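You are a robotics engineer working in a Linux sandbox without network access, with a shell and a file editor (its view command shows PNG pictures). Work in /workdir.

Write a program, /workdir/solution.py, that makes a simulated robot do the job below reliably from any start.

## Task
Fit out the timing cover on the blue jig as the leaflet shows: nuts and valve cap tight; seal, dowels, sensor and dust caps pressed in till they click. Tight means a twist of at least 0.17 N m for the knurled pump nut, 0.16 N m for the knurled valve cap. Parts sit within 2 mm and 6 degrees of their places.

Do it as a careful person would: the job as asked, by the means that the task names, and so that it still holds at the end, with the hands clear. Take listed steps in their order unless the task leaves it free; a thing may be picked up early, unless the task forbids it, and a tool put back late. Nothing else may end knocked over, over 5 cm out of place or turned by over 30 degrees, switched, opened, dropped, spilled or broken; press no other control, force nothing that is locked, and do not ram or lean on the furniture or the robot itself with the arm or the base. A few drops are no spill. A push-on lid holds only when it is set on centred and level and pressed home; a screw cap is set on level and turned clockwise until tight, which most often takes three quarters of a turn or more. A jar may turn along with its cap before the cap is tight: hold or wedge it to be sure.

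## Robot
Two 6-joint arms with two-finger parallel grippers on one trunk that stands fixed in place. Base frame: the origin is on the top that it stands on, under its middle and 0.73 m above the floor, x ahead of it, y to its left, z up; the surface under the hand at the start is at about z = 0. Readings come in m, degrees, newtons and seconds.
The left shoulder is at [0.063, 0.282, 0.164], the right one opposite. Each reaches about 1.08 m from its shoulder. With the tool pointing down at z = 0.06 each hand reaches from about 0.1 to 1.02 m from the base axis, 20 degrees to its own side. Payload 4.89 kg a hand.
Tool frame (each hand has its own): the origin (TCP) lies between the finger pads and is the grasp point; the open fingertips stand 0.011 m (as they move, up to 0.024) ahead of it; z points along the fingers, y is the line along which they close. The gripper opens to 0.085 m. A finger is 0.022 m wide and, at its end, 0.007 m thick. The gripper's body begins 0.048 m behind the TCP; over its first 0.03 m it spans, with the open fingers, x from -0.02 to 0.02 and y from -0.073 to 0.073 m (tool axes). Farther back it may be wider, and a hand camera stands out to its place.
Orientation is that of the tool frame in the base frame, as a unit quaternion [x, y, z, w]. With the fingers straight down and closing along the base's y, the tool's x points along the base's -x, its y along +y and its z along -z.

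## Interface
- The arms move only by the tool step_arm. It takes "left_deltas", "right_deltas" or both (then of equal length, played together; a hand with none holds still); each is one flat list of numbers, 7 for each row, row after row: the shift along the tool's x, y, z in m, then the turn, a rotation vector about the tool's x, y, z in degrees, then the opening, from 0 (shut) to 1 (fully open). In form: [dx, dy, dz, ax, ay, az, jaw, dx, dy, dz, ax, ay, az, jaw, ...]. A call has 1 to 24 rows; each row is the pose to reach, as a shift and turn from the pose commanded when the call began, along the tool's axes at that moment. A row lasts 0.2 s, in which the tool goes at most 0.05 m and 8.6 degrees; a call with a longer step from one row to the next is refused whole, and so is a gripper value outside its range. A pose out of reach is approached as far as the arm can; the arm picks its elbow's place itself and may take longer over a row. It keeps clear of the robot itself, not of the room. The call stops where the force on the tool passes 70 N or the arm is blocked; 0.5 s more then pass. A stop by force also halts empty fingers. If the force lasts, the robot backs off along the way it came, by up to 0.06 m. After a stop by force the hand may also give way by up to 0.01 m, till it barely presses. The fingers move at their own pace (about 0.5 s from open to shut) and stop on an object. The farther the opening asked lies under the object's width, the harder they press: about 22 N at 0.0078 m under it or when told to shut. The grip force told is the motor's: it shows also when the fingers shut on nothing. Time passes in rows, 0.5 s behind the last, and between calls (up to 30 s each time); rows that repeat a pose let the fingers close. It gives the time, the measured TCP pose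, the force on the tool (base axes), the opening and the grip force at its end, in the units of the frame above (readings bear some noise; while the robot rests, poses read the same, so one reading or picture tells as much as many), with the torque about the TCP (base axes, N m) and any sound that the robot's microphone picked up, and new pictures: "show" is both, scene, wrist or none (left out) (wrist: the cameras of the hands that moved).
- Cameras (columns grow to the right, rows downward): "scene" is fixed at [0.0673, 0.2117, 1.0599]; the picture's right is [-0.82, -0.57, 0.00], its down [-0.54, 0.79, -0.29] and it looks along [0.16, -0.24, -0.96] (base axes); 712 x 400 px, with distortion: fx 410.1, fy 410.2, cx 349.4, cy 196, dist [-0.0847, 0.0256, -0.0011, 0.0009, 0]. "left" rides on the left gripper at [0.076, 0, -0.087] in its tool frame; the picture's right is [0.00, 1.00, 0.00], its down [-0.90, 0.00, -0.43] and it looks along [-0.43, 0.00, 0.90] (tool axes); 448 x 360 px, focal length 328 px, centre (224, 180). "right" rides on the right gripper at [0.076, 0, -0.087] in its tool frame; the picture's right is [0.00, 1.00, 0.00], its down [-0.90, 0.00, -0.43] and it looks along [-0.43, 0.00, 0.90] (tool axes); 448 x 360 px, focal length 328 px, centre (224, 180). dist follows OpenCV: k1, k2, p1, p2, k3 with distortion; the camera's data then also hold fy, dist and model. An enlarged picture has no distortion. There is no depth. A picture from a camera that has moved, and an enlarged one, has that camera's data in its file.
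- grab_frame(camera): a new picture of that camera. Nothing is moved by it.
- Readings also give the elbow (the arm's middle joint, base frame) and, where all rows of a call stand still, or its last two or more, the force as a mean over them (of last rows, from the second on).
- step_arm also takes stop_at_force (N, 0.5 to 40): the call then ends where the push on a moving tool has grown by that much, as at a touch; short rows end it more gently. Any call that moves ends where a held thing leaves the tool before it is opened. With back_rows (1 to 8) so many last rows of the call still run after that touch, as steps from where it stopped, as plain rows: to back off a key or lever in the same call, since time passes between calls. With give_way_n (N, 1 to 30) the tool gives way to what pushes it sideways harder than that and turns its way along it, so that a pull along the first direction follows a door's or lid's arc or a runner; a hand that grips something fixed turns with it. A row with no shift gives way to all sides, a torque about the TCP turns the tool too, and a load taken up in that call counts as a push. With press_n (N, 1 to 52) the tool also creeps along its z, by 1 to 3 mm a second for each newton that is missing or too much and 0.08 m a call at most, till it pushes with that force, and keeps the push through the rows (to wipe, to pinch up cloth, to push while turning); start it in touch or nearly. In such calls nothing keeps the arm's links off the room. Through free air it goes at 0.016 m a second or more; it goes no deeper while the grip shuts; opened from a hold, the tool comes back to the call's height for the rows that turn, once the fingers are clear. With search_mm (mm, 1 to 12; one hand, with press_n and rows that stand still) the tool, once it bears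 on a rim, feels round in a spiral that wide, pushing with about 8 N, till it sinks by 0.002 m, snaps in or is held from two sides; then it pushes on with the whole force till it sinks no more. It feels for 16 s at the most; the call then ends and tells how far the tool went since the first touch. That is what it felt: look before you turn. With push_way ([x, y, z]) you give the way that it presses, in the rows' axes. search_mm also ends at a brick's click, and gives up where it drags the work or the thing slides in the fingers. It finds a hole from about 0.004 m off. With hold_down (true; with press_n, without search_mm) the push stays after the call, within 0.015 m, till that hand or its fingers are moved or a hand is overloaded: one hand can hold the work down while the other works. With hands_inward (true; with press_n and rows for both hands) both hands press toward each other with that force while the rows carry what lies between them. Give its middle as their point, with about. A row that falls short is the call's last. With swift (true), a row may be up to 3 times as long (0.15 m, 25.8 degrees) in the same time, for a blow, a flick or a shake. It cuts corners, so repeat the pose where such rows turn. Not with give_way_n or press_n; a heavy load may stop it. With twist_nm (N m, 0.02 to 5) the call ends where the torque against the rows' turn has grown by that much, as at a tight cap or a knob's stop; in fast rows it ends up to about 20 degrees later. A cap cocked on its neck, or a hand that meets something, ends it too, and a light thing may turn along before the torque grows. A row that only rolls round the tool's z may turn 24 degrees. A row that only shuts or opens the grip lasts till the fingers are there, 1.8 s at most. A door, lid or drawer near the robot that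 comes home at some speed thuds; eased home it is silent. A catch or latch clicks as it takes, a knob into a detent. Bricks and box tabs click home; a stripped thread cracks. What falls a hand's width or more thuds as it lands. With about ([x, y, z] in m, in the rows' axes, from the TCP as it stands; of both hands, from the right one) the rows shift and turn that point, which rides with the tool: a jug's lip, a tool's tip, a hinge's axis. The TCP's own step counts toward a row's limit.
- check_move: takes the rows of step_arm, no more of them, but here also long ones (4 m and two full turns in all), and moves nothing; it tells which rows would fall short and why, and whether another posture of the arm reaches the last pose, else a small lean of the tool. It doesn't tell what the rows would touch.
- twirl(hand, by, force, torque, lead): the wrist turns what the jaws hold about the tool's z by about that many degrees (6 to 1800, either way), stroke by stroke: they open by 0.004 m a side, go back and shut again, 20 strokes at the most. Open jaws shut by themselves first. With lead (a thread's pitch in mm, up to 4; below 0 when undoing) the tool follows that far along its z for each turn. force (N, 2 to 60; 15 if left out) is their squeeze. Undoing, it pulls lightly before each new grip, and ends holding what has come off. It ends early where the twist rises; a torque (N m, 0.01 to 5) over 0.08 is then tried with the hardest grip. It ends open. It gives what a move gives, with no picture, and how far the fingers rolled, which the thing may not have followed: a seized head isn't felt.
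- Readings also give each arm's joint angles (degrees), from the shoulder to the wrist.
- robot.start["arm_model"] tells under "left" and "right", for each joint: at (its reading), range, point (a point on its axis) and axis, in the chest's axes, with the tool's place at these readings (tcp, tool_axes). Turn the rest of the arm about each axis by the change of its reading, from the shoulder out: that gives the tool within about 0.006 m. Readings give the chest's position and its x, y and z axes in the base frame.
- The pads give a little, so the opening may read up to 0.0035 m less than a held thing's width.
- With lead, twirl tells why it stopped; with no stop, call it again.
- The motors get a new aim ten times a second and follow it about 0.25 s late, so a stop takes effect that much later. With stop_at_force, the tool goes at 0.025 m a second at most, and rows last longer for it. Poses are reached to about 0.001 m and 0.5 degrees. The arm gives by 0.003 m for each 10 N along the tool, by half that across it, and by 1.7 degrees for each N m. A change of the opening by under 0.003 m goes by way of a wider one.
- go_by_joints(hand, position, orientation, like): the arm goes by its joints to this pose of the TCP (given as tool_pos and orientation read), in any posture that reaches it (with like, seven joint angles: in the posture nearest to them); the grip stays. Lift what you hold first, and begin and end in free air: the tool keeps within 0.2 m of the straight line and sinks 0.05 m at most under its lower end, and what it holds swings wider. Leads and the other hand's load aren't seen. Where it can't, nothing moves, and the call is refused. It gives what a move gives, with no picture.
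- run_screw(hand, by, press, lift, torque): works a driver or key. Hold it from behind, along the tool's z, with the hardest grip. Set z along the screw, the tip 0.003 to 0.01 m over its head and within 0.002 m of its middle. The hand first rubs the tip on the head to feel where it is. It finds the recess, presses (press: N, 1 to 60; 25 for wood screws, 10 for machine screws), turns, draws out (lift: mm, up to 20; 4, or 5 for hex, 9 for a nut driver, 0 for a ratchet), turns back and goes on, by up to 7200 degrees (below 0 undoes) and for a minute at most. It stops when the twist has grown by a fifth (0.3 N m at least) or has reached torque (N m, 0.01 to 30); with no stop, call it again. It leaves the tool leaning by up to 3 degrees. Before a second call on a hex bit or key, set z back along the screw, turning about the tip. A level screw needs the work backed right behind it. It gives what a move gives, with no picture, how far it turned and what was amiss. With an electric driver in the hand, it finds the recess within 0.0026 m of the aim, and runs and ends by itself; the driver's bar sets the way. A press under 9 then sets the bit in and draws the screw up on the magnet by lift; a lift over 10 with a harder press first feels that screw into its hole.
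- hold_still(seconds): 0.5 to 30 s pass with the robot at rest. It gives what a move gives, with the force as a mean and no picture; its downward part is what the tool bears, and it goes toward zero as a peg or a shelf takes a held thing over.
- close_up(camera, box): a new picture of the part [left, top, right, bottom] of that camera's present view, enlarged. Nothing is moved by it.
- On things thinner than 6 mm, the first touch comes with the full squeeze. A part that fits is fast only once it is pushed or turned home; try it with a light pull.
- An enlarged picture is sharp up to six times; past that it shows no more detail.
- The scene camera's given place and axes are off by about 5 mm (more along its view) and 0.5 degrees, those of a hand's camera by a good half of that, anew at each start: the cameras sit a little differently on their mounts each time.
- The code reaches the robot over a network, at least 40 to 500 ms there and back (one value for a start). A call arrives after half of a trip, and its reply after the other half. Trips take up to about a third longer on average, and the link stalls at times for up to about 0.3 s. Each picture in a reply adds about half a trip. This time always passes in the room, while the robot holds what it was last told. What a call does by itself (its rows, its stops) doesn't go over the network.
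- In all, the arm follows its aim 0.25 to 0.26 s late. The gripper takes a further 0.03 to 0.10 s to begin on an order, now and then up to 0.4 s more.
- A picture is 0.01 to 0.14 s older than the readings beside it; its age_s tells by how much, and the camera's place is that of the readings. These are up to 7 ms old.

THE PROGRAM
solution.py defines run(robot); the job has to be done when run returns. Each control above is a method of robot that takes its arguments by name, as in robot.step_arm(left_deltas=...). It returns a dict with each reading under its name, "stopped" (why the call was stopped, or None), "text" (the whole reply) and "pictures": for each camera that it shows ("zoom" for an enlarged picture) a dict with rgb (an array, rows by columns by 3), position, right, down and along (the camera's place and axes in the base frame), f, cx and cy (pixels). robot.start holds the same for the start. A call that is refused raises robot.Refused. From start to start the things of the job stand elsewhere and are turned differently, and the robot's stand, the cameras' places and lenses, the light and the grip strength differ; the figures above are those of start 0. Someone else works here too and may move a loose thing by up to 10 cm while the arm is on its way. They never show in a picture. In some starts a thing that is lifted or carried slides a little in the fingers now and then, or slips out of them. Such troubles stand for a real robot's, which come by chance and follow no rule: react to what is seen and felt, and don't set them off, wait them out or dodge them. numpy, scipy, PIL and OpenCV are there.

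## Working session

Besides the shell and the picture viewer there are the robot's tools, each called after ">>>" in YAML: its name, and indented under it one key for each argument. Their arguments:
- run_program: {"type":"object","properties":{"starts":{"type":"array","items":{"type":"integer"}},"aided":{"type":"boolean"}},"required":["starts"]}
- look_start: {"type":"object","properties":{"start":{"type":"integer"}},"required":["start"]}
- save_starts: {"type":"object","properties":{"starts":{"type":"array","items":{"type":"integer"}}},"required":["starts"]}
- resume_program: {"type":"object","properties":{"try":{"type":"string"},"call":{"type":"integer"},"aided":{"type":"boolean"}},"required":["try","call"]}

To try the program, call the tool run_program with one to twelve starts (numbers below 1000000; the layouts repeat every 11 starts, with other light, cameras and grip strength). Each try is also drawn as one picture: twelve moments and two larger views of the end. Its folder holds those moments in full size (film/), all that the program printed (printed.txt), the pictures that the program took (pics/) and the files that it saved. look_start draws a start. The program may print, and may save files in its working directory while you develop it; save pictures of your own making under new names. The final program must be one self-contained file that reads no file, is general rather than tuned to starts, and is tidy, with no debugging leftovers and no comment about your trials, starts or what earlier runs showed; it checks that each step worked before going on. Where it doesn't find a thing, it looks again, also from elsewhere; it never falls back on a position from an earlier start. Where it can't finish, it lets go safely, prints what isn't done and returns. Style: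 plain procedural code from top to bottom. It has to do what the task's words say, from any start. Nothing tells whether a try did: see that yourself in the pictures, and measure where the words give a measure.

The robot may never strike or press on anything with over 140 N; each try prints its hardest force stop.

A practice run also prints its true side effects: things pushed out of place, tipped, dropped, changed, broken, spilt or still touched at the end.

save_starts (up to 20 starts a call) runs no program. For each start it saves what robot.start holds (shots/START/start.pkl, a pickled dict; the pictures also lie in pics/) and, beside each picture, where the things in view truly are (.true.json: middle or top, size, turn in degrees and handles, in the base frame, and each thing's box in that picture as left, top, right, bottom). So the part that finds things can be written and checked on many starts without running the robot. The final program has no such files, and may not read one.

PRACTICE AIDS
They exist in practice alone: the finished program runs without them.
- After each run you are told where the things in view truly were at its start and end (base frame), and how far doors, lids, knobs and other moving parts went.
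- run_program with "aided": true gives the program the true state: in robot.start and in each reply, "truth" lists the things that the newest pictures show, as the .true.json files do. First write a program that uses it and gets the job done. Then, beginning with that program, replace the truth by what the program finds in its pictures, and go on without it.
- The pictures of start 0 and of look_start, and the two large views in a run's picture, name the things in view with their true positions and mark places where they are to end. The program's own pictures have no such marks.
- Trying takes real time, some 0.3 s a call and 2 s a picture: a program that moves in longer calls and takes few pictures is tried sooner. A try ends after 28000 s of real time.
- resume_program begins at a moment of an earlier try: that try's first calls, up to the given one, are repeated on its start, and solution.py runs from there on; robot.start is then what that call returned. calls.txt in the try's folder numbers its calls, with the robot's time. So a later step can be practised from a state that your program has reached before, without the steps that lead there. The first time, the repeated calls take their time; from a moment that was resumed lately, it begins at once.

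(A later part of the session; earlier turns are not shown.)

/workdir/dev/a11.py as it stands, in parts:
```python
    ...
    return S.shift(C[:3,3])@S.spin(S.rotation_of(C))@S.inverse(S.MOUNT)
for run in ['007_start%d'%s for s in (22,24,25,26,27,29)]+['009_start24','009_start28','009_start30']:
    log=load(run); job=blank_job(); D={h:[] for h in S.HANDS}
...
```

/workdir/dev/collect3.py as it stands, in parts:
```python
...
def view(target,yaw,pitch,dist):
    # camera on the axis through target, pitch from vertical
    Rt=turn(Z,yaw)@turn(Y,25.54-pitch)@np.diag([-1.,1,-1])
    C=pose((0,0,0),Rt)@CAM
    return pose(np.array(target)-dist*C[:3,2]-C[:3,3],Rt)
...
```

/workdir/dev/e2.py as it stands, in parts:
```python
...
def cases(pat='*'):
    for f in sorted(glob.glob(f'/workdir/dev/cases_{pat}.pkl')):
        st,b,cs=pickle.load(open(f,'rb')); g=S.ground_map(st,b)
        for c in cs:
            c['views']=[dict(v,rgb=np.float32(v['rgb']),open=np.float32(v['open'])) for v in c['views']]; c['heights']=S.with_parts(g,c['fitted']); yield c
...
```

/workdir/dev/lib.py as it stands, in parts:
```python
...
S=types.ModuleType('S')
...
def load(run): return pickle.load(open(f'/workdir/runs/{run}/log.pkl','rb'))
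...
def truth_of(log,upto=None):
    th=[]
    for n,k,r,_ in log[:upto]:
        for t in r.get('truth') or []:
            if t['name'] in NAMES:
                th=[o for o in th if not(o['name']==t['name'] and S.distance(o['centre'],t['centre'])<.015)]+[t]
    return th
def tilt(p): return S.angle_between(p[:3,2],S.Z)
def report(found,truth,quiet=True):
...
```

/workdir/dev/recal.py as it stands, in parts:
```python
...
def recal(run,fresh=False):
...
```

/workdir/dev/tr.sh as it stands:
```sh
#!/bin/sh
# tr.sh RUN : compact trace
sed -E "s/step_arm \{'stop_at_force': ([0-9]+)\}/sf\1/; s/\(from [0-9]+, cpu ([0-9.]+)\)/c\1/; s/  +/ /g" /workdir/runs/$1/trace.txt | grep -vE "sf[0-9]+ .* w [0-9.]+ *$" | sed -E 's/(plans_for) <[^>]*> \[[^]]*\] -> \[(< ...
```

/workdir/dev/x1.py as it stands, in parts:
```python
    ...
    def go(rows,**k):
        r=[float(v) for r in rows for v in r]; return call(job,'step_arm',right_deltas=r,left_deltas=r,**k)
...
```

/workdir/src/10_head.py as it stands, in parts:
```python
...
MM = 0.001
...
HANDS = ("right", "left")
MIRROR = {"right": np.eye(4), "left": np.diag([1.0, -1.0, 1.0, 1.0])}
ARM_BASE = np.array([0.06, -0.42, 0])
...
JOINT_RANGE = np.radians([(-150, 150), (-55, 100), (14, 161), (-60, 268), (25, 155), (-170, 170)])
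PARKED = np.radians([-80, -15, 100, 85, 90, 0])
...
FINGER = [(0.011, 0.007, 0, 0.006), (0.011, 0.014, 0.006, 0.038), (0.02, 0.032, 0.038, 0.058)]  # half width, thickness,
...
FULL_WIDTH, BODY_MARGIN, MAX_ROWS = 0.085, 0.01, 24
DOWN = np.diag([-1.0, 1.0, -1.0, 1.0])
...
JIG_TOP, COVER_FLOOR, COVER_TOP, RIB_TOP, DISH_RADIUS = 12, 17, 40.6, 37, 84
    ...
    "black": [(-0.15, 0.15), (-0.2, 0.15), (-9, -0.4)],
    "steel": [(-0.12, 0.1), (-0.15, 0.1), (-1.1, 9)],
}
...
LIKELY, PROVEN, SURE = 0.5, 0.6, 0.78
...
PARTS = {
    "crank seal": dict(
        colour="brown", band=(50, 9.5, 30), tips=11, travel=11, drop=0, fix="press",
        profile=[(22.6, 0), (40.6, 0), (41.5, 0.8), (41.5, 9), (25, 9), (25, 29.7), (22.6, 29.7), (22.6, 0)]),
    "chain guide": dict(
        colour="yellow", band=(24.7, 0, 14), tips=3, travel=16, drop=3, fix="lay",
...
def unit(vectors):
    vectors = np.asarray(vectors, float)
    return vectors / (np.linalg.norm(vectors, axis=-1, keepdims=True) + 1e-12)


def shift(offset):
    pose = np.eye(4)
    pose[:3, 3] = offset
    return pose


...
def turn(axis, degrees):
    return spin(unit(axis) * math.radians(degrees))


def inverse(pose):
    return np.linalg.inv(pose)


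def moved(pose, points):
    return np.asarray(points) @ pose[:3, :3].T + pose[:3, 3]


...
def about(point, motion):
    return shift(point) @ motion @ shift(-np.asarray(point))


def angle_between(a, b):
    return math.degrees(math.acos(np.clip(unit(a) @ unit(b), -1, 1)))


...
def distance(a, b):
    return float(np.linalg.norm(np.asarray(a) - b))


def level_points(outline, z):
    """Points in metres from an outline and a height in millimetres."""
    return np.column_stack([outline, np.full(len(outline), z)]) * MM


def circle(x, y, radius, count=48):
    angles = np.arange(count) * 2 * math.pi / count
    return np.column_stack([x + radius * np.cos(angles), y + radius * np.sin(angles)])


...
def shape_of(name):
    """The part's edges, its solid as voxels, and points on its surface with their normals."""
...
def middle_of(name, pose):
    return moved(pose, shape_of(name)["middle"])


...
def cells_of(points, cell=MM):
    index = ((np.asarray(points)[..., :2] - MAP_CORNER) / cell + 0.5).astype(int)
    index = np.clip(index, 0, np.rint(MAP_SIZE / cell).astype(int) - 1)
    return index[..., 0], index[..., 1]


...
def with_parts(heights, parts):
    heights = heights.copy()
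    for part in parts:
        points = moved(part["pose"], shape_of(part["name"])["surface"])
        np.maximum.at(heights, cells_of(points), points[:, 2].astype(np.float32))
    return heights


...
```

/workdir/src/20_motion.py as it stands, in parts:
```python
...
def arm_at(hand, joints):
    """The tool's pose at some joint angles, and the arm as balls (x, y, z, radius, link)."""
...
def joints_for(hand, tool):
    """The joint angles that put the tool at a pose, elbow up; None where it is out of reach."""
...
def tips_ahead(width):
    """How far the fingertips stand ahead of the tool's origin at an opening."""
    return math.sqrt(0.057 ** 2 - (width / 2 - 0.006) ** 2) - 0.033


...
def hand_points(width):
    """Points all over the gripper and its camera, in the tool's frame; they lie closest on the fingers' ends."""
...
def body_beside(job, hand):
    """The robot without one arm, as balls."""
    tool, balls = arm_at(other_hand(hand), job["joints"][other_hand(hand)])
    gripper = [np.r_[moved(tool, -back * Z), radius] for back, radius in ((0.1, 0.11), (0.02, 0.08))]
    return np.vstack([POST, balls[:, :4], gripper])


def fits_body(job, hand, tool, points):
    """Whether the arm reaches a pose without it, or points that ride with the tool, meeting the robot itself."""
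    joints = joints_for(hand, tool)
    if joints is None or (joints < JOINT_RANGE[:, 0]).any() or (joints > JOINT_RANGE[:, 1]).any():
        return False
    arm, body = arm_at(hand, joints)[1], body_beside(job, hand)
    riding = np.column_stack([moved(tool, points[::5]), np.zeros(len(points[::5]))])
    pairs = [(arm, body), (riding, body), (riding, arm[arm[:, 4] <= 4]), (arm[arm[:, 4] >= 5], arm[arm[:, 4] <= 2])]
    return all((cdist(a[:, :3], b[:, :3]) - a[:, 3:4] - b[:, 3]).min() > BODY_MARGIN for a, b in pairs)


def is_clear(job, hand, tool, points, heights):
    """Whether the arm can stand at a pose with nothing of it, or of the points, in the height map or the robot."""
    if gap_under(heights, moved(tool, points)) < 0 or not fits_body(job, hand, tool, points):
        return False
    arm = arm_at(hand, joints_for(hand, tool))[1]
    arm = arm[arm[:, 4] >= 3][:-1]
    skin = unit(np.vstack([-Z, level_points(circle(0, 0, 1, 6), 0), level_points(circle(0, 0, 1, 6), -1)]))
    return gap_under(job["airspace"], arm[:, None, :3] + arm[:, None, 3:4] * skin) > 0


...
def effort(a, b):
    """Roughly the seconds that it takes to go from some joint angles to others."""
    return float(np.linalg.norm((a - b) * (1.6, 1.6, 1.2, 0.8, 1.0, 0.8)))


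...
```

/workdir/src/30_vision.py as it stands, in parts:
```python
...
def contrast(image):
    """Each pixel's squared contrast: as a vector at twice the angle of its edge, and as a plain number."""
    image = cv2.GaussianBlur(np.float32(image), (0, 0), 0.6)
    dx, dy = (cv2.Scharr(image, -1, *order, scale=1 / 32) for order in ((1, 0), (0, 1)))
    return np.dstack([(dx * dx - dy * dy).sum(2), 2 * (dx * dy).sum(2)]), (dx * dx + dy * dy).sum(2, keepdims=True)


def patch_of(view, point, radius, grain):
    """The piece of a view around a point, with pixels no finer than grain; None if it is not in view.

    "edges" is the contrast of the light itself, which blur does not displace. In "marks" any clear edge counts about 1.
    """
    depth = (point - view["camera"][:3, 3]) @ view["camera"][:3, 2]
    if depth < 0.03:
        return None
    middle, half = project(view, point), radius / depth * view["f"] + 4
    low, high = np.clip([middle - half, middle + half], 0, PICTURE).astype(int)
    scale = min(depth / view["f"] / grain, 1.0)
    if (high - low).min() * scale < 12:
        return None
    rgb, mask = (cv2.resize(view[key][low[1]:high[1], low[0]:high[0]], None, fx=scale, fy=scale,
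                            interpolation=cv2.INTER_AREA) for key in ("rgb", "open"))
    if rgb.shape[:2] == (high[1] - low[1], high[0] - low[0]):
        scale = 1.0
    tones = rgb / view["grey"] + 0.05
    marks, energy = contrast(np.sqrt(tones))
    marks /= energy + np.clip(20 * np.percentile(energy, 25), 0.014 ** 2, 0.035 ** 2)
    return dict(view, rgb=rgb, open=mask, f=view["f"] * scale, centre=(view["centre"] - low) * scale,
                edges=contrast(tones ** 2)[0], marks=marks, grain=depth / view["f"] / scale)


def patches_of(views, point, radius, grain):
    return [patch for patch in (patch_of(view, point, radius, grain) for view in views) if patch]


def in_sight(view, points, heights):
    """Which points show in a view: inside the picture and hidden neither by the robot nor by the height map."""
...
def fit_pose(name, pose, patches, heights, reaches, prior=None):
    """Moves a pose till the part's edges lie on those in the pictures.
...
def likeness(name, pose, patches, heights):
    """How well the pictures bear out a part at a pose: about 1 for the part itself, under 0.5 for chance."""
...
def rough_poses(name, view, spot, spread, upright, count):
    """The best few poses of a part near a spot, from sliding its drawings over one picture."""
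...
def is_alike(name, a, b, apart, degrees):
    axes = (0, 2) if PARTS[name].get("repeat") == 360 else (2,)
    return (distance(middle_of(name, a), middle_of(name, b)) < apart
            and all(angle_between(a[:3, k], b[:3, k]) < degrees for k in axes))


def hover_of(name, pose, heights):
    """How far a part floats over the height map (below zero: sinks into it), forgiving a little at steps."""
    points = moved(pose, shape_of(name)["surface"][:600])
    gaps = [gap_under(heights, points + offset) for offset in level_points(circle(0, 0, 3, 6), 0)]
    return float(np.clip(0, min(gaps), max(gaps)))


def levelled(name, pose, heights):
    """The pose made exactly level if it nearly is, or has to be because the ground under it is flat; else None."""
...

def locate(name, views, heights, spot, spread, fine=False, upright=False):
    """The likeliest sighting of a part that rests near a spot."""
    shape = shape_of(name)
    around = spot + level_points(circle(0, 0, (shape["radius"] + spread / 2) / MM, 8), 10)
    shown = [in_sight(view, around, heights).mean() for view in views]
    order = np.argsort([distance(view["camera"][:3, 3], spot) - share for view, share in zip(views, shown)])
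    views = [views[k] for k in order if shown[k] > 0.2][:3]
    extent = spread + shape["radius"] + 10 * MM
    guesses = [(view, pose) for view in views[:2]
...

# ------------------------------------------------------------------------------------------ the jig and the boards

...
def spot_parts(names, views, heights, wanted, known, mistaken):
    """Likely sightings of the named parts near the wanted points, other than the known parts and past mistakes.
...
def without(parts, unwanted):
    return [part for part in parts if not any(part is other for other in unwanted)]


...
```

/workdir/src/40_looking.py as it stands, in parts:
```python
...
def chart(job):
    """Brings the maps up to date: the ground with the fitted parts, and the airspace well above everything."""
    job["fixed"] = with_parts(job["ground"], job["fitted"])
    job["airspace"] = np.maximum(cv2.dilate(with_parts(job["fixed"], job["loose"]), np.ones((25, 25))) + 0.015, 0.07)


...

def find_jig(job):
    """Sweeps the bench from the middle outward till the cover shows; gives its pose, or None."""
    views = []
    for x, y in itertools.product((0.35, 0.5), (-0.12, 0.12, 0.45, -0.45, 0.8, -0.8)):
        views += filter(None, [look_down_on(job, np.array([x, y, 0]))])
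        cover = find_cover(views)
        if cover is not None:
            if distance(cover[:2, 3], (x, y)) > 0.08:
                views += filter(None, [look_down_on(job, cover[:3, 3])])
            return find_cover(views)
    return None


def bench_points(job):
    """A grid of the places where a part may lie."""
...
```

View /workdir/pics/e2.png

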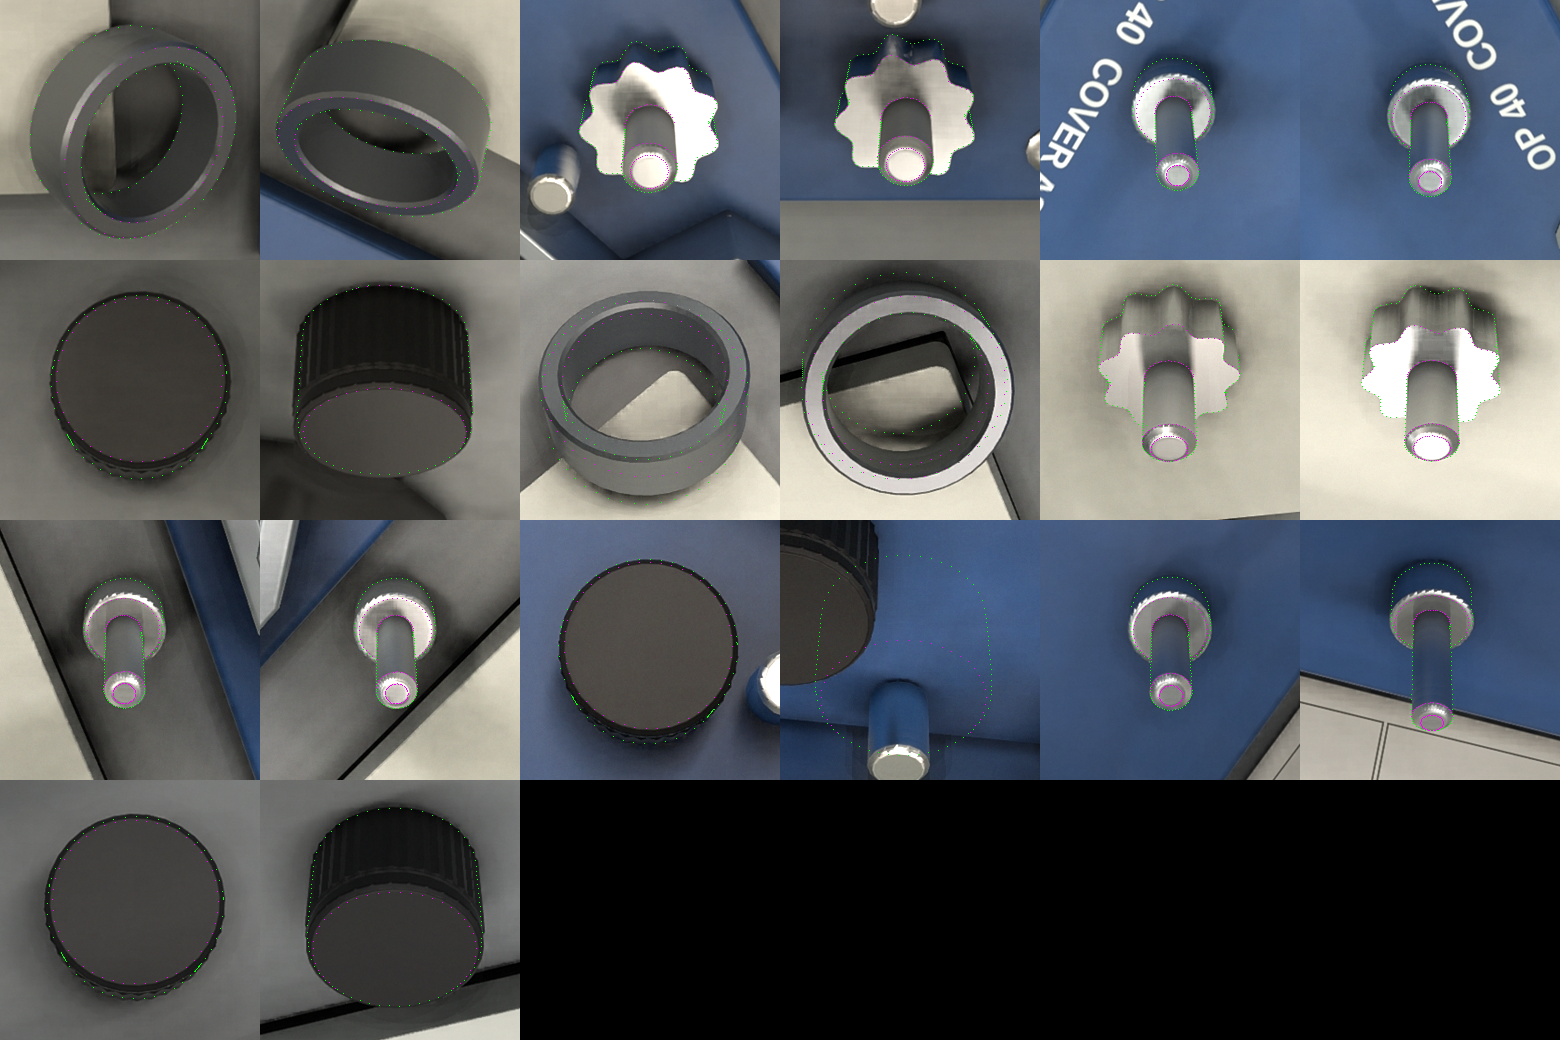

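```bash
cd /workdir && python - <<'E'
p='src/30_vision.py'; s=open(p).read()
s=s.replace('''    marks, energy = contrast(np.sqrt(tones))
    marks /= energy + np.clip(20 * np.percentile(energy, 25), 0.014 ** 2, 0.035 ** 2)
    return dict(view, rgb=rgb, open=mask, f=view["f"] * scale, centre=(view["centre"] - low) * scale,
                edges=contrast(tones ** 2)[0], marks=marks, grain=depth / view["f"] / scale)''','''    edges, energy = contrast(np.sqrt(tones))
    marks = edges / (energy + np.clip(20 * np.percentile(energy, 25), 0.014 ** 2, 0.035 ** 2))
    return dict(view, rgb=rgb, open=mask, f=view["f"] * scale, centre=(view["centre"] - low) * scale, marks=marks,
                edges=edges if scale < 0.7 else contrast(tones ** 2)[0], grain=depth / view["f"] / scale)''')
open(p,'w').write(s)
p='src/10_head.py'; s=open(p).read()
s=s.replace('"steel": [(-0.12, 0.1), (-0.15, 0.1), (-1.1, 9)]','"steel": [(-0.5, 0.1), (-0.45, 0.1), (-1.1, 9)]')
open(p,'w').write(s)
E
cd dev && cat lib.py recal.py t7.py | head -100; time python e2.py
```

```text
"""Loads src/*.py into one module S; helpers to turn logs into views."""
import glob,types,pickle,time,sys
import numpy as np,cv2
from util import sheet
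from layouts import NAMES,layout
S=types.ModuleType('S')
for f in sorted(glob.glob('/workdir/src/[0-9]*.py')):
    exec(compile(open(f).read(),f,'exec'),S.__dict__)
MM=S.MM
def load(run): return pickle.load(open(f'/workdir/runs/{run}/log.pkl','rb'))
def blank_job(): return dict(tool={},felt={},force={},heard=[],offsets={h:[] for h in S.HANDS},joints={},width={},lens={h:dict(mount=S.MOUNT,scale=1.0,grey=None) for h in S.HANDS})
S._say=lambda *a:None
def oldviews(run,log=None):
    log=log or load(run); job=blank_job(); out=[]
    for i,(n,k,r,_) in enumerate(log):
        S.noted(job,r)
        if n in('grab_frame','close_up') and k['camera']!='scene':
            hand=k['camera']; p=list(r['pictures'].values())[0]
            v=S.view_from(job,hand,S.given_tool(job,hand,p),p['f'],np.array([p['cx'],p['cy']]))
            out.append(dict(v,rgb=np.float32(p['rgb']),zoom=n=='close_up',call=i,truth=r.get('truth') or [],thing=k.get('thing')))
    return job,out
def overlay(view,parts,centre,radius,size=220,gain=None):
    """Crop around centre with the parts' edges drawn."""
    c=S.project(view,centre); depth=(centre-view['camera'][:3,3])@view['camera'][:3,2]; h=radius/max(depth,.02)*view['f']; k=size/2/h
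    M=np.array([[k,0,size/2-.5-k*c[0]],[0,k,size/2-.5-k*c[1]]])
    g=gain or 120/np.mean(view['grey'])
    im=np.uint8(np.clip(cv2.warpAffine(view['rgb'],M,(size,size),flags=cv2.INTER_CUBIC)*g,0,255))
    for name,pose in parts:
        pts,runs,outl,_=S.aspect_in(view,name,pose)
        for p,o in zip(S.project(view,pts)@M[:,:2].T+M[:,2],outl):
            if 0<=p[0]<size-1 and 0<=p[1]<size-1: im[int(p[1]+.5),int(p[0]+.5)]=(0,255,0) if o else (255,0,255)
    return im
def events(run): return pickle.load(open(f'/workdir/runs/{run}/events.pkl','rb'))
def truth_of(log,upto=None):
    th=[]
    for n,k,r,_ in log[:upto]:
        for t in r.get('truth') or []:
            if t['name'] in NAMES:
                th=[o for o in th if not(o['name']==t['name'] and S.distance(o['centre'],t['centre'])<.015)]+[t]
    return th
def tilt(p): return S.angle_between(p[:3,2],S.Z)
def report(found,truth,quiet=True):
    used=set(); good=[]
    for f in found:
        m=S.middle_of(f['name'],f['pose'])
        k=min(range(len(truth)),key=lambda k:S.distance(truth[k]['centre'],m)); t=truth[k]; d=S.distance(t['centre'],m)*1000
        ok=NAMES[t['name']]==f['name'] and d<20
        if ok: used.add(k); good.append(f['score'])
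        dt=abs(tilt(f['pose'])-t['tilt'])
        if not ok or not quiet or (dt>12 and not(S.PARTS[f['name']].get('reversible') and dt>168)): print('   ','ok ' if ok else 'BAD',f"{f['name']:13s} {f['score']:.2f}",np.round(m*1000),f"T{tilt(f['pose']):.0f} | {t['name']} d{d:.0f} T{t['tilt']}")
    for k,t in enumerate(truth):
        if k not in used: print('    MISS',t['name'],t['centre'],t['tilt'])
    print('    ok',len(good),'scores',np.round(sorted(good)[:5],2))
"""recal(run): views with a fresh calibration, cached"""
from lib import *
import os
def recal(run,fresh=False):
    job,V=oldviews(run); ev=events(run); f=f'/tmp/recal_{run}.pkl'
    if fresh or not os.path.exists(f):
        out={}
        for e in {e[4][2][0]['hand']:e for e in ev if e[0]=='fit_lens'}.values():
            h=e[4][2][0]['hand']; job['lens'][h]=e[4][0]
            out[h]=S.fit_lens(e[4][0],e[4][1],[S.calibrated(job,v) for v in V if v['hand']==h and v['call']<e[1]])
        pickle.dump(out,open(f,'wb'))
    out=pickle.load(open(f,'rb')); job['cover']={}
    for h,(lens,cover,share) in out.items(): job['lens'][h]=lens; job['cover'][h]=job['station']=cover
    job['boards']=[e for e in ev if e[0]=='find_boards'][0][5]; job['ground']=S.ground_map(job['station'],job['boards']); job['hands']=list(out)
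    return job,[S.calibrated(job,v) for v in V],ev
if __name__=='__main__':
    np.set_printoptions(precision=2,suppress=True)
    for run in sys.argv[1:]:
        job,V,ev=recal(run,True); print(run,[(c[:2,3]*1000,np.degrees(S.rotation_of(c))[2:]) for c in job['cover'].values()])
"""plans for every part from the survey results"""
from lib import *
def job_from(run,name='spot_parts'):
    e=[e for e in events(run) if e[0]==name][0]; job=e[3]
    job['ground']=S.ground_map(job['station'],job['boards']); job['loose']=e[5]; S.chart(job); return job
if __name__=='__main__':
  for s in sys.argv[1:]:
    job=job_from(f'007_start{s}'); print('start',s,'layout',int(s)%11); used=[]
    for h in S.HANDS: job['joints'][h]=S.PARKED
    for name,place,_ in S.STEPS:
        c=[p for p in job['loose'] if p['name']==name]
        if not c: continue
        part=max(c,key=lambda p:p['score']); part['hand']=S.nearest_hands(job,part['pose'][:3,3])[0]; t=time.time()
        plans=S.plans_for(job,part,place); t=time.time()-t
        if plans:
            p=plans[0]; lean=lambda st:S.angle_between(st['tool'][:3,2],-S.Z)
            if p['cost']>6 or t>3: print(f"  {name:13s} T{tilt(part['pose']):.0f} {p['hand']} pitch {p['grip']['pitch']} contact {p['grip']['contact']:.1f} gripcost {p['grip']['cost']:.1f} take {p['take']['cost']:.1f} lean {lean(p['take']):.0f} put {p['put']['cost']:.1f} drop {p['put'].get('drop')} total {p['cost']:.1f} {t:.1f}s")
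        else: print(f"  {name:13s} T{tilt(part['pose']):.0f} NO PLAN",np.round(part['pose'][:3,3]*1000),f'{t:.1f}s')
        job['loose']=S.without(job['loose'],[part]); job['fitted'].append(dict(name=name,pose=S.seat_of(job,part['hand'],place))); S.chart(job)
crank seal 0.71 0.74 0.85 0.81
chain guide 0.94 0.86 0.85
pump liner 0.66 0.38(T18/26) 0.72
pump rotor 0.63 0.63 0.74
pump flange 0.76 0.71 0.66
pump nut 0.92 0.88 0.85 0.86 0.77 0.82
valve piston 0.60 0.35(false) 0.40(false) 0.67 0.59
valve spring 0.79 0.75 0.75 0.76
valve cap 0.75 0.72 0.77 0.28 0.67 0.51(false) 0.03(false) 0.73 0.68 0.73
dowel 0.80 0.83 0.82 0.82 0.79 0.76
crank sensor 0.80 0.80 0.77
dust cap 0.94 0.91 0.91 0.97 0.88 0.89
real	0m30.914s
user	0m35.099s
sys	0m1.130s
```

```bash
cd /workdir/dev && cat > e3.py <<'E'
from e2 import *
for c in cases('009_start28'):
    if c['name']!='pump liner': continue
    name=c['name']; V=c['views']; H=c['heights']; sh=S.shape_of(name); spot=c['spot']
    print(len(V),c['truth'],spot)
    coarse=S.patches_of(V,spot,sh['radius']+24*MM,sh['radius']/25)
    ims=[]
    for v in V:
        for pose in S.rough_poses(name,v,spot,14*MM,False,4):
            ray=S.unit(S.middle_of(name,pose)-v['camera'][:3,3]); slides=np.arange(-45,46,2)[:,None]*MM*ray
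            points=S.moved(pose,sh['surface'][:200])+slides[:,None]
            k=((points[...,2]<H[S.cells_of(points)]).mean(1)>.02).argmax()
            for p0 in (pose,S.shift(slides[k])@pose):
                p=S.fit_pose(name,p0,coarse,H,(5,4,3,2,2))
                print(k*2-45,round(tilt(p0)),'->',round(tilt(p)),np.round(S.middle_of(name,p)*1000,1),round(S.likeness(name,p,coarse,H),2),S.hover_of(name,p,H))
E
python e3.py
```

```text
3 {'name': 'pump liner', 'centre': [0.198, -0.251, 0.02], 'size': [0.053, 0.053, 0.018], 'yaw': -142.0, 'tilt': 26, 'foot_top_z': [-0.004, 0.043]} [ 0.1995 -0.2505  0.0199]
-3 0 -> 7 [ 199.8 -253.3   17.1] 0.42 -0.009614007394794436
-3 0 -> 7 [ 200.  -253.2   16.9] 0.42 -0.009624880804039303
-9 17 -> 16 [ 199.4 -252.4   22.4] 0.44 -0.007947229561149698
-9 17 -> 18 [ 198.9 -253.2   25.4] 0.41 -0.005495299989596443
-17 52 -> 49 [ 201.8 -254.5   18.3] 0.29 -0.021849265209474982
-17 52 -> 51 [ 204.  -255.    39.2] 0.29 -0.0011863485701399876
-9 33 -> 28 [ 199.6 -252.6   19.4] 0.38 -0.013602890594816801
-9 33 -> 25 [ 198.9 -253.3   22. ] 0.38 -0.010061370698437789
-3 52 -> 57 [ 197.4 -250.8   26.4] 0.42 0.0
-3 52 -> 57 [ 197.3 -250.8   26.6] 0.42 0.0
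-5 0 -> 8 [ 199.8 -252.5   17.4] 0.42 -0.009205986799706651
-5 0 -> 12 [ 200.2 -252.6   17.6] 0.46 -0.006928225706288867
-13 90 -> 93 [ 203.8 -252.9   15.4] 0.35 -0.02621223686857427
-13 90 -> 88 [ 192.6 -252.3   27.1] 0.35 -0.013677045006237037
-11 90 -> 88 [ 203.4 -252.9   14.1] 0.35 -0.027271181691728895
-11 90 -> 93 [ 192.3 -252.8   25.9] 0.31 -0.014291878439239354
3 17 -> 17 [ 199.1 -253.2   13.5] 0.57 -0.009259497449138187
3 17 -> 17 [ 199.1 -253.2   13.5] 0.57 -0.009041480440561817
-13 52 -> 49 [ 199.9 -250.4   21.5] 0.4 -0.018485883411893975
-13 52 -> 49 [ 199.8 -250.4   21.5] 0.39 -0.018378760049854875
-15 70 -> 74 [ 195.4 -256.7   19.4] 0.28 -0.021703924607802315
-15 70 -> 70 [ 194.5 -240.2   34.4] 0.21 -0.005932773154128424
-3 33 -> 30 [ 198.6 -252.2   21.8] 0.44 -0.01005277884822539
-3 33 -> 30 [ 198.7 -252.1   21.7] 0.48 -0.00936776665373232
```

```bash
cd /workdir && python - <<'E'
p='src/30_vision.py'; s=open(p).read()
a=s.index('def locate('); b=s.index('# ------------------------------------------------------------------------------------------ the jig and')
s=s[:a]+'''def landed(name, pose, view, heights):
    """A pose slid along the camera's line of sight till the part meets the ground."""
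    slides = np.arange(-45, 46, 2)[:, None] * MM * unit(middle_of(name, pose) - view["camera"][:3, 3])
    points = moved(pose, shape_of(name)["surface"][:200]) + slides[:, None]
    return shift(slides[((points[..., 2] < heights[cells_of(points)]).mean(1) > 0.02).argmax()]) @ pose


def best_sighting(name, guesses, coarse, sharp, heights):
    """The likeliest sighting that some guessed poses lead to, fitted to coarse patches and then to any sharp ones."""
    best, tried = dict(name=name, pose=np.eye(4), score=0.0), []
    for pose in guesses:
        pose = fit_pose(name, pose, coarse, heights, (5, 4, 3, 2, 2) if sharp or pose[2, 2] < 0.99 else (5, 3, 2))
        if any(is_alike(name, pose, other, MM, 4) for other in tried):
            continue
        tried.append(pose)
        pose = fit_pose(name, pose, sharp, heights, (4, 3, 2, 2) if sharp else ())
        level = levelled(name, pose, heights)
        if level is not None:
            pose = fit_pose(name, level, sharp or coarse, heights, (2, 1.5), (level, np.diag([0, 0, 0, 1e4, 1e4, 0])))
        score = likeness(name, pose, coarse, heights)
        if sharp:
            score += 0.3 * (likeness(name, pose, sharp, heights) - score)
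        unrest = max(abs(hover_of(name, pose, heights)) - 3 * MM, 0)
        score -= unrest / (50 * MM) + 0.04 * (level is None or pose[2, 2] < 0)
        if score > best["score"]:
            best = dict(name=name, pose=pose, score=score)
    return best


def locate(name, views, heights, spot, spread, fine=False, upright=False):
    """The likeliest sighting of a part that rests near a spot."""
    radius = shape_of(name)["radius"]
    around = spot + level_points(circle(0, 0, (radius + spread / 2) / MM, 8), 10)
    shown = [in_sight(view, around, heights).mean() for view in views]
    order = np.argsort([distance(view["camera"][:3, 3], spot) - share for view, share in zip(views, shown)])
    views = [views[k] for k in order if shown[k] > 0.2][:3]
    guesses = [landed(name, pose, view, heights) for view in views[:2]
               for pose in rough_poses(name, view, spot, spread, upright, 1 if upright else 4 if fine else 2)]
    coarse, sharp = (patches_of(views, spot, spread + radius + 10 * MM, radius / count) if wanted else []
                     for count, wanted in ((25, guesses), (60, fine)))
    best = best_sighting(name, guesses, coarse, sharp, heights)
    while fine and 0 < best["score"] < SURE:
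        top = max(moved(best["pose"], [0 * Z, shape_of(name)["height"] * Z]), key=lambda end: end[2])
        guesses = [about(top, turn(np.r_[axis, 0], 10)) @ best["pose"] for axis in circle(0, 0, 1, 6)]
        rocked = best_sighting(name, guesses, coarse, sharp, heights)
        if rocked["score"] < best["score"] + 0.01:
            break
        best = rocked
    return best


'''+s[b:]
open(p,'w').write(s)
E
cd dev; time python e2.py; cat t6.py
```

```text
crank seal 0.71 0.74 0.85 0.81
chain guide 0.94 0.86 0.85
pump liner 0.66 0.60 0.72
pump rotor 0.63 0.63 0.74
pump flange 0.76 0.71 0.66
pump nut 0.92 0.88 0.85 0.86 0.77 0.82
valve piston 0.60 0.38(false) 0.42(false) 0.67 0.59
valve spring 0.79 0.75 0.75 0.76
valve cap 0.75 0.73 0.77 0.28 0.67 0.53(false) 0.03(false) 0.73 0.70 0.73
dowel 0.80 0.83 0.82 0.82 0.79 0.76
crank sensor 0.80 0.80 0.77
dust cap 0.94 0.91 0.91 0.97 0.88 0.89
# plane sweep over the cover with many calibrated views
from t2 import *
job,V=prep('003_start17',False)
vs=[v for v in V if v['hand']=='right' and not v['thing']]
job['lens']['right'],cover,sh=S.fit_lens(job['lens']['right'],job['cover']['right'],vs)
print(len(vs),p6(cover),p6(S.inverse(S.MOUNT)@job['lens']['right']['mount']),job['lens']['right']['scale'],sh)
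vs=[S.calibrated(job,v) for v in vs]
k=2.5
xs=np.arange(-170,190,1/k); ys=np.arange(-210,180,1/k); G=np.stack(np.meshgrid(xs,ys,indexing='ij'),-1)
def layer(z):
    P=S.moved(cover,np.dstack([G,np.full(G.shape[:2],z)])*MM); tot=0;cnt=0
    for v in vs:
        px=S.project(v,P); w=S.sample(v['open'],px)[...,None]; tot=tot+w*S.sample(v['rgb'],px); cnt=cnt+w
    return tot/np.maximum(cnt,.1)
L={z:layer(z) for z in range(10,56,2)}
sharp=np.stack([cv2.GaussianBlur(cv2.Laplacian(cv2.GaussianBlur(np.sqrt(l.mean(2)),(0,0),1.5),-1)**2,(0,0),4) for l in L.values()])
zs=np.array(list(L))[sharp.argmax(0)]; conf=sharp.max(0)/(sharp.mean(0)+1e-5)
im=np.take_along_axis(np.stack(list(L.values())),sharp.argmax(0)[None,...,None],0)[0]
im=np.uint8(np.clip(L[32]*1.8,0,255))[:,:,::-1].copy()
for r in range(10,len(xs),26):
    for c in range(10,len(ys),26):
        w=conf[r-10:r+10,c-10:c+10]; i,j=np.unravel_index(w.argmax(),w.shape); i+=r-10; j+=c-10
        if conf[i,j]>2.2 and zs[i,j]<39: cv2.putText(im,str(zs[i,j]),(j-6,i+3),0,.33,(0,255,255))
for x in range(-150,190,50): cv2.putText(im,str(x),(0,int((x+170)*k)+4),0,.4,(0,255,0))
for y in range(-200,180,50): cv2.putText(im,'|'+str(y),(int((y+210)*k)-2,10),0,.4,(0,255,0))
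cv2.imwrite('../pics/a.png',im)
real	1m0.061s
user	0m50.140s
sys	0m1.155s
```

```bash
cd /workdir && sed -i 's/^LIKELY, PROVEN, SURE = .*/LIKELY, PROVEN, SURE = 0.48, 0.55, 0.75/' src/10_head.py && cd dev && cat > s1.py <<'E'
"""survey regression"""
from recal import *
for s in sys.argv[1:]:
    run=s if 'start' in s else f'007_start{s}'; job,V,ev=recal(run); e=[e for e in ev if e[0]=='spot_parts'][0]
    job.update(fitted=[],loose=[]); S.chart(job); first=[e for e in ev if e[0]=='find_jig'][0][2]
    views=[v for v in V if first<=v['call']<e[1]]; t=time.time()
    found=S.spot_parts([n for n,*_ in S.STEPS],views,job['fixed'],S.bench_points(job),[],[])
    print(run,'layout',int(run.split('start')[1])%11,len(views),'views',f'{time.time()-t:.0f}s'); report(found,truth_of(load(run),e[1])); sys.stdout.flush()
    pickle.dump(dict({k:job[k] for k in('station','boards','cover','hands')},loose=found),open(f'/workdir/dev/survey_{run}.pkl','wb'))
E
(OMP_NUM_THREADS=1 python s1.py 22 23 24 25 26 27 28 29 30 31 32 > /tmp/s1.txt 2>&1 &); cd ..; dev/tr.sh 009_start28 260 | sed -n 1,70p
```

```text
[10 17s] find_jig -> [348.7, 9.5, 0.0, 0.0] c2.8
[77 108s] fit_lens -> [{}, [349.0, 6.8, -0.0, 0.0] ..3] c7.6
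[123 180s] fit_lens -> [{}, [349.3, 7.8, -0.0, 0.0] ..3] c5.1
[123 180s] find_boards [<view>, <view> ..35] [349.0, 6.8, -0.0, 0.0] -> [[338.3, 299.6, 0.0, 0.0], [338.5, -319.3, 0.0, 0.0]] c4.2
[123 180s] spot_parts -> [<chain guide 0.72 [272.5, 440.6, 7.7] T0.0>, <crank seal 0.84 [250.2, 160.7, 28.7] T0.0>, <pump nut 0.80 [386.6, -441.2, 13.4] T0.0>, <pump nut 0.80 [313.5, -418.1, 13.2] T0.0>, <valve spring 0.68 [155.3, -170.4, 14.5] T0.0>, <dust ca
[123 180s] ===== crank seal
[134 228s] inspect left <crank seal 0.84 [250.2, 160.7, 28.7] T0.0> -> <crank seal 0.71 [249.6, 160.9, 27.5] T0.0> c3.0
[134 228s] plans_for <plan left pitch0 contact17.9 cost0.7 take0.0 put0.0 drop0.0> ..102] c1.2
[138 235s] hover fit [-0.19, -0.23, 0.00] 0.6005
[140 242s] width 0.0498
[141 242s] check_hold left -> [0.63, [0.02, 0.02, 0.79], [0.03, -2.08, 2.415], 0.04] c0.0
[142 245s] pick_up -> True c0.2
[146 251s] check_hold left -> [0.59, [0.09, 0.03, 0.72], [0.05, -1.84, -2.09], 0.04] c0.1
[147 255s] sf5 [0.34, 0.00, 0.07] F [0.5, 0.9, -1.7] Tz -0.0300 w 0.0498 stopped in row 11 (left hand): touch
[147 255s] set_in left {} -> 0.0082 c0.2
[148 256s] push 8.2040 [-2.6, -1.4, 1.9]
[149 257s] push 7.4040 [-2.8, -0.4, 6.0]
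[150 258s] push 7.1040 [-5.8, -1.4, 7.2]
[151 260s] push 6.5040 [-5.7, -1.4, 9.3]
[152 261s] push 6.4040 [-3.6, -0.7, 14.7]
[153 262s] push 6.4040 [-4.3, 0.0, 16.1]
[154 263s] push 6.1040 [-7.2, 0.2, 19.6]
[155 264s] push 5.9040 [-10.1, 2.2, 23.6]
[156 265s] push 5.5040 [-10.6, 1.5, 24.4]
[157 266s] push 5.0040 [-11.1, 2.2, 31.3]
[158 268s] push 4.9040 [-12.6, 3.1, 32.8]
[159 269s] push 4.9040 [-12.3, 2.9, 36.0]
[160 270s] push 4.8040 [-14.1, 4.4, 40.1]
[161 271s] push 4.6040 [-15.4, 6.0, 43.6]
[170 285s] seen <crank seal 0.69 [348.4, 6.6, 53.1] T10.2> [1.00, 1.90, 6.34]
[170 285s] ===== chain guide
[176 293s] inspect left <chain guide 0.72 [272.5, 440.6, 7.7] T0.0> -> <chain guide 0.79 [272.2, 440.7, 6.7] T0.0> c1.8
[176 293s] plans_for <plan left pitch15 contact9.5 cost18.1 take1.5 put3.5 drop0.0> ..22] c1.2
[181 304s] hover fit [0.20, 0.39, 0.00] 0.9420
[183 311s] width 0.0245
[184 311s] check_hold left -> [0.89, [-0.23, 0.05, -0.05], [0.00, -0.70, -0.22], 0.02] c0.0
[185 314s] pick_up -> True c0.3
[189 321s] check_hold left -> [0.85, [-0.17, 0.04, -0.16], [-0.00, -1.01, -0.112], 0.02] c0.1
[190 325s] sf5 [0.35, 0.06, 0.08] F [-1.1, 0.8, -0.4] Tz 0.0200 w 0.0245 stopped in row 10 (left hand): touch
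[190 325s] set_in left {} -> 0.0152 c0.3
[198 336s] seen <chain guide 0.33 [349.1, 71.6, 50.8] T14.3> [0.21, 3.16, 1.532]
[198 336s] ===== pump liner
[209 353s] inspect right <pump liner 0.73 [199.5, -250.5, 19.9] T28.1> -> <pump liner 0.63 [198.8, -250.6, 19.8] T27.0> c2.5
[209 353s] plans_for <plan right pitch15 contact7.4 cost17.3 take1.4 put1.5 drop0.012> ..762] c24.9
[210 353s] check: right hand would fall short: row 16 (row 16: the arm would meet the robot's body; short by 0.005 m and 0.0 degrees; no clear posture reaches the last pose from here; it d
[211 353s] check: right hand would fall short: row 17 (row 17: the arm would meet the robot's body; short by 0.005 m and 0.0 degrees; no clear posture reaches the last pose from here; it d
[212 353s] check: right hand would fall short: row 19 (row 19: the arm would meet the robot's body; short by 0.006 m and 0.0 degrees; no clear posture reaches the last pose from here; it d
[213 353s] check: right hand would fall short: row 18 (row 18: the arm would meet the robot's body; short by 0.007 m and 0.0 degrees; no clear posture reaches the last pose from here; it d
[214 384s] pick_up -> False c0.6
[214 384s] ===== pump rotor
[223 396s] inspect right <pump rotor 0.71 [315.3, -309.2, 38.4] T0.0> -> <pump rotor 0.68 [315.3, -309.1, 37.9] T0.0> c3.0
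[223 396s] plans_for <plan right pitch0 contact17.8 cost0.7 take0.0 put0.0 drop0.0> ..136] c0.9
[227 403s] hover fit [-0.093, 0.03, 0.0] 0.6105
[229 409s] width 0.0141
[230 409s] check_hold right -> [0.73, [-1.20, -0.04, 0.39], [0.04, -0.24, 0.18], 0.01] c0.0
[231 412s] pick_up -> True c0.2
[235 418s] check_hold right -> [0.44, [-0.82, -0.02, -0.39], [0.02, -0.83, 0.29], 0.01] c0.1
[237 426s] sf5 [0.34, -0.13, 0.07] F [0.2, 0.0, -0.8] Tz 0.0000 w 0.0141 stopped in row 3 (right hand): touch
[237 426s] set_in right {} -> 0.0001 c0.2
[245 437s] seen <pump rotor 0.76 [350.6, -134.3, 47.4] T0.0> [1.27, -0.15, 0.43]
[245 437s] ===== pump flange
[254 451s] inspect right <pump flange 0.77 [440.5, -251.8, 24.5] T0.0> -> <pump flange 0.74 [440.1, -252.2, 24.2] T0.0> c3.0
[254 451s] plans_for <plan right pitch0 contact10.8 cost0.9 take0.0 put0.0 drop0.0> ..96] c0.9
[258 457s] hover fit [0.27, 0.00, -0.00] 0.7732
[260 464s] width 0.0247
[261 464s] check_hold right -> [0.67, [-0.31, -0.04, -0.06], [0.03, -1.65, -0.08], 0.02] c0.1
[262 467s] pick_up -> True c0.2
[266 474s] check_hold right -> [0.57, [-1.03, -0.11, -0.01], [0.04, -5.78, -1.80], 0.02] c0.1
[268 484s] sf5 [0.34, -0.13, 0.07] F [-0.4, 0.1, -1.0] Tz -0.0300 w 0.0247 stopped in row 10 (right hand): touch
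[268 484s] set_in right {} -> 0.0003 c0.2
```

```bash
sleep 240; cat /tmp/s1.txt
```

```text
007_start22 layout 0 34 views 60s
    MISS blued dowel [0.386, 0.111, 0.013] 0
    ok 14 scores [0.67 0.68 0.68 0.69 0.72]
007_start23 layout 1 27 views 39s
    ok 15 scores [0.58 0.64 0.65 0.65 0.65]
007_start24 layout 2 35 views 36s
    ok 15 scores [0.57 0.62 0.63 0.65 0.65]
007_start25 layout 3 31 views 41s
    ok 15 scores [0.49 0.68 0.68 0.69 0.71]
007_start26 layout 4 36 views 33s
    ok  valve cap     0.86 [ 338. -567.   15.] T0 | knurled valve cap d2 T180
    ok 15 scores [0.57 0.58 0.61 0.64 0.67]
```

```bash
cd /workdir && cat > src/50_planning.py <<'E'


# ----------------------------------------------------------------------------------------------------- planning

@functools.cache
def grips_of(name):
    """The ways to hold a part, the best first; each has the tool's pose in the part's frame.

    The fingers always close across the part's axis. At a pitch of 0 they point along it, from the top.
    """
    part, shape = PARTS[name], shape_of(name)
    width, low, high = np.array(part["band"]) * MM
    band, usual = np.linspace(low, high, 50)[:, None] * Z, (low + high) / 2 - part["tips"] * MM
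    grips = []
    for pitch, aside, deeper in itertools.product(range(-165, 181, 15), (0, 4, -4, 8, -8), np.arange(-15, 19, 1.5)):
        tips = shift((low + high) / 2 * Z) @ turn(Y, pitch) @ DOWN @ shift((aside * MM, 0, usual + deeper * MM))
        x, _, z = moved(inverse(tips), band).T
        contact = ((abs(x) < FINGER[0][0]) & (z < 0)).mean() * (high - low) / MM
        x, y, z = moved(inverse(tips), shape["surface"][:3000]).T
        fouled = ((abs(x) < FINGER[0][0] + MM) & (z < MM) & (abs(y) > width / 2 + 0.7 * MM)).any()
        if contact > 2 and not fouled and z.min() > -FINGER[2][2] and (pitch or deeper <= 0):
            cost = 0.3 * max(9 - contact, 0) ** 2 + 0.15 * abs(deeper) + 0.4 * abs(aside)
            grips.append(dict(tool=tips @ shift(-tips_ahead(width) * Z), pitch=pitch,
                              cost=cost + 0.2 * abs(pitch) + 6 * bool(pitch)))
    return sorted(grips, key=cost_of)


def cost_of(option):
    return option["cost"]


def cramping(maps, points):
    """The cost of how near some points come to anything; infinite where they touch."""
    cells = cells_of(points)
    return next((cost for cost, heights in maps if (points[:, 2] > heights[cells] + 0.7 * MM).all()), math.inf)


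def stances(job, hand, name, frame, grip, maps):
    """The turns about a frame's z at which the hand can reach in with a grip (the tool's pose in that frame)."""
    width, found = PARTS[name]["band"][0] * MM, {}
    shut = hand_points(round(width, 3))
    for azimuth in PARTS[name].get("azimuths", range(0, 360, 10)):
        tool = frame @ turn(Z, azimuth) @ grip
        lean = angle_between(tool[:3, 2], -Z)
        if lean > 56 or not in_range(joints_for(hand, tool)) or cramping(maps[-1:], moved(tool, shut)) == math.inf:
            continue
        costs = {}
        for opening, cost in ((width + 14 * MM, 0), (width + 5 * MM, 3)):
            points = hand_points(round(opening, 3))
            swept = np.vstack([shut] + [points - back * Z for back in (0, 0.01, 0.025, 0.045)])
            costs[opening] = cost + cramping(maps, moved(tool, swept)) + 0.1 * lean
        opening = min(costs, key=costs.get)
        points = hand_points(round(opening, 3))
        if costs[opening] < math.inf and is_clear(job, hand, tool, points, maps[-1][1]):
            found[azimuth] = dict(hand=hand, tool=tool, hover=tool @ shift(-0.045 * Z), joints=joints_for(hand, tool),
                                  opening=opening, cost=costs[opening] + 5 * (body_gap(job, hand, tool, points) < 0.025))
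    return found


def free_spots(job, hand, name, near):
    """A few bare, flat places, handy for a hand, where a part can be put down."""
    room = np.ones((2 * int(shape_of(name)["radius"] / MM + 25) + 1,) * 2)
    bumps = cv2.morphologyEx(with_parts(job["fixed"], job["loose"]), cv2.MORPH_GRADIENT, room)
    points = bench_points(job)
    reach = np.linalg.norm(points - moved(MIRROR[hand], ARM_BASE), axis=1)
    handy = (reach > 0.33) & (reach < 0.65) & (abs(points[:, 0] - 0.36) < 0.2) & (points[:, 2] < COVER_FLOOR * MM)
    spots = []
    for point in sorted(points[handy & (bumps[cells_of(points)] == 0)], key=functools.partial(distance, near)):
        if len(spots) < 3 and all(distance(point, spot) > 0.08 for spot in spots):
            spots.append(point)
    return spots


def seat_of(job, hand, place):
    return job["cover"][hand] @ shift(np.array(place) * MM)


def seat_stances(job, hand, name, place, grip, maps):
    """The stances in which a grip brings a part to its seat, or as near above it as the part may be let go.

    "stroke" tells by how many degrees the hand can go on clockwise round the seat.
    """
    part, seat = PARTS[name], seat_of(job, hand, place)
    for drop in range(0, part["drop"] + 1):
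        found = stances(job, hand, name, shift(drop * MM * Z) @ seat, grip["tool"], maps)
        for azimuth, stance in found.items():
            stroke = next((more for more in range(0, 150, 10) if (azimuth - more - 10) % 360 not in found), 150)
            stance.update(seat=seat, drop=drop * MM, stroke=stroke,
                          hover=shift((part["travel"] - drop + 8) * MM * Z) @ stance["tool"])
            stance["cost"] += 0.3 * abs(grip["pitch"]) + 0.1 * (150 - stroke) * (part["fix"] == "screw")
        found = {azimuth: stance for azimuth, stance in found.items() if stance["stroke"] > 30 or part["fix"] != "screw"}
        if found:
            return found
    return {}


def bench_stances(job, hand, name, spots, grip, maps):
    """The stances in which a grip puts a part down upright or, if that takes too much lean, on its side."""
    attitude = turn(Y, -90 * np.sign(grip["pitch"]) * (abs(grip["pitch"]) > 50))
    points = moved(attitude, shape_of(name)["surface"])
    resting = shift(-np.r_[points[:, :2].mean(0), points[:, 2].min()]) @ attitude
    for spot in spots:
        found = stances(job, hand, name, shift(spot), resting @ grip["tool"], maps)
        if found:
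            return {azimuth: dict(stance, hover=shift(0.02 * Z) @ stance["tool"]) for azimuth, stance in found.items()}
    return {}


def room_maps(job, part):
    """Height maps of all but one part, ever less widened, each with the cost of needing to come that near."""
    heights = with_parts(job["fixed"], without(job["loose"], [part]))
    return [(cost, cv2.dilate(heights, cv2.getStructuringElement(cv2.MORPH_ELLIPSE, (2 * room + 1,) * 2)))
            for room, cost in ((5, 0), (3, 2), (2, 5), (1, 12))]


def least_seating_cost(job, name, place, maps):
    """The cost of seating a part that can be gripped in any way."""
    least = math.inf
    for grip, hand in itertools.product(grips_of(name), job["hands"]):
        if grip["cost"] < least and abs(grip["pitch"]) < 50:
            least = min([least] + [grip["cost"] + stance["cost"]
                                   for stance in seat_stances(job, hand, name, place, grip, maps).values()])
    return least


def plans_for(job, part, place):
    """Stances for taking a part, the best first, each with the stances ("puts") for setting it down from that grip.

    It goes to its place on the cover or, if it has none or is better gripped anew, on to the bench.
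    """
    name, plans, maps, joints = part["name"], [], room_maps(job, part), job["joints"]
    job = dict(job, joints=dict.fromkeys(HANDS, PARKED))
    detour = 14 + least_seating_cost(job, name, place, maps) if place else 0
    flips = (0, 180) if PARTS[name].get("reversible") else (0,)
    spots = {hand: free_spots(job, hand, name, part["pose"][:3, 3]) for hand in job["hands"]}
    for grip, hand, flip in itertools.product(grips_of(name), job["hands"], flips):
        if detour == math.inf or len(plans) > 20 and grip["cost"] > min(map(cost_of, plans)):
            break
        pose = part["pose"] @ about(shape_of(name)["middle"], turn(Y, flip))
        takes = stances(job, hand, name, pose, grip["tool"], maps)
        ways = [(0, seat_stances(job, hand, name, place, grip, maps))] if takes and place else []
        if takes and (abs(grip["pitch"]) < 50 or pose[2, 2] < -0.5):
            ways.append((detour, bench_stances(job, hand, name, spots[hand], grip, maps)))
        for (azimuth, take), (cost, puts) in itertools.product(takes.items(), ways):
            puts = [dict(put, cost=put["cost"] + 0.5 * effort(take["joints"], put["joints"]))
                    for turned, put in puts.items()
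                    if "seat" not in put or (turned - azimuth) % PARTS[name].get("repeat", 10) == 0]
            if puts:
                cost += grip["cost"] + 0.3 * effort(joints[hand], take["joints"]) + 6 * (hand != part["hand"])
                plans.append(dict(take, grip=grip, pose=pose, puts=sorted(puts, key=cost_of),
                                  cost=cost + take["cost"] + min(map(cost_of, puts))))
    return sorted(plans, key=cost_of)
E
python - <<'E'
p='/workdir/src/20_motion.py'; s=open(p).read()
a=s.index('def fits_body('); b=s.index('def is_clear(')
s=s[:a]+'''def in_range(joints):
    return joints is not None and (joints > JOINT_RANGE[:, 0]).all() and (joints < JOINT_RANGE[:, 1]).all()


def body_gap(job, hand, tool, points):
    """How near the arm at a pose, and points that ride with the tool, come to the robot itself; 0 if out of reach."""
    joints = joints_for(hand, tool)
    if not in_range(joints):
        return 0.0
    arm, body = arm_at(hand, joints)[1], body_beside(job, hand)
    riding = np.column_stack([moved(tool, points[::5]), np.zeros(len(points[::5]))])
    pairs = [(arm, body), (riding, body), (riding, arm[arm[:, 4] <= 4]), (arm[arm[:, 4] >= 5], arm[arm[:, 4] <= 2])]
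    return min((cdist(a[:, :3], b[:, :3]) - a[:, 3:4] - b[:, 3]).min() for a, b in pairs)


'''+s[b:]
s=s.replace("not fits_body(job, hand, tool, points)","body_gap(job, hand, tool, points) < BODY_MARGIN")
open(p,'w').write(s)
E
cat /tmp/s1.txt | tail -n +13; grep -h "check:" runs/00[789]*/trace.txt runs/010*/trace.txt | cut -c1-150 | sed 's/.*(row [0-9]*: //' | cut -d';' -f1 | sort | uniq -c
```

```text
    320 joint 6 at its end (1 is at the shoulder)
      1 the arm would meet t
      1 the arm would meet the rob
      1 the arm would meet the robot's bod
     74 the arm would meet the robot's body
```

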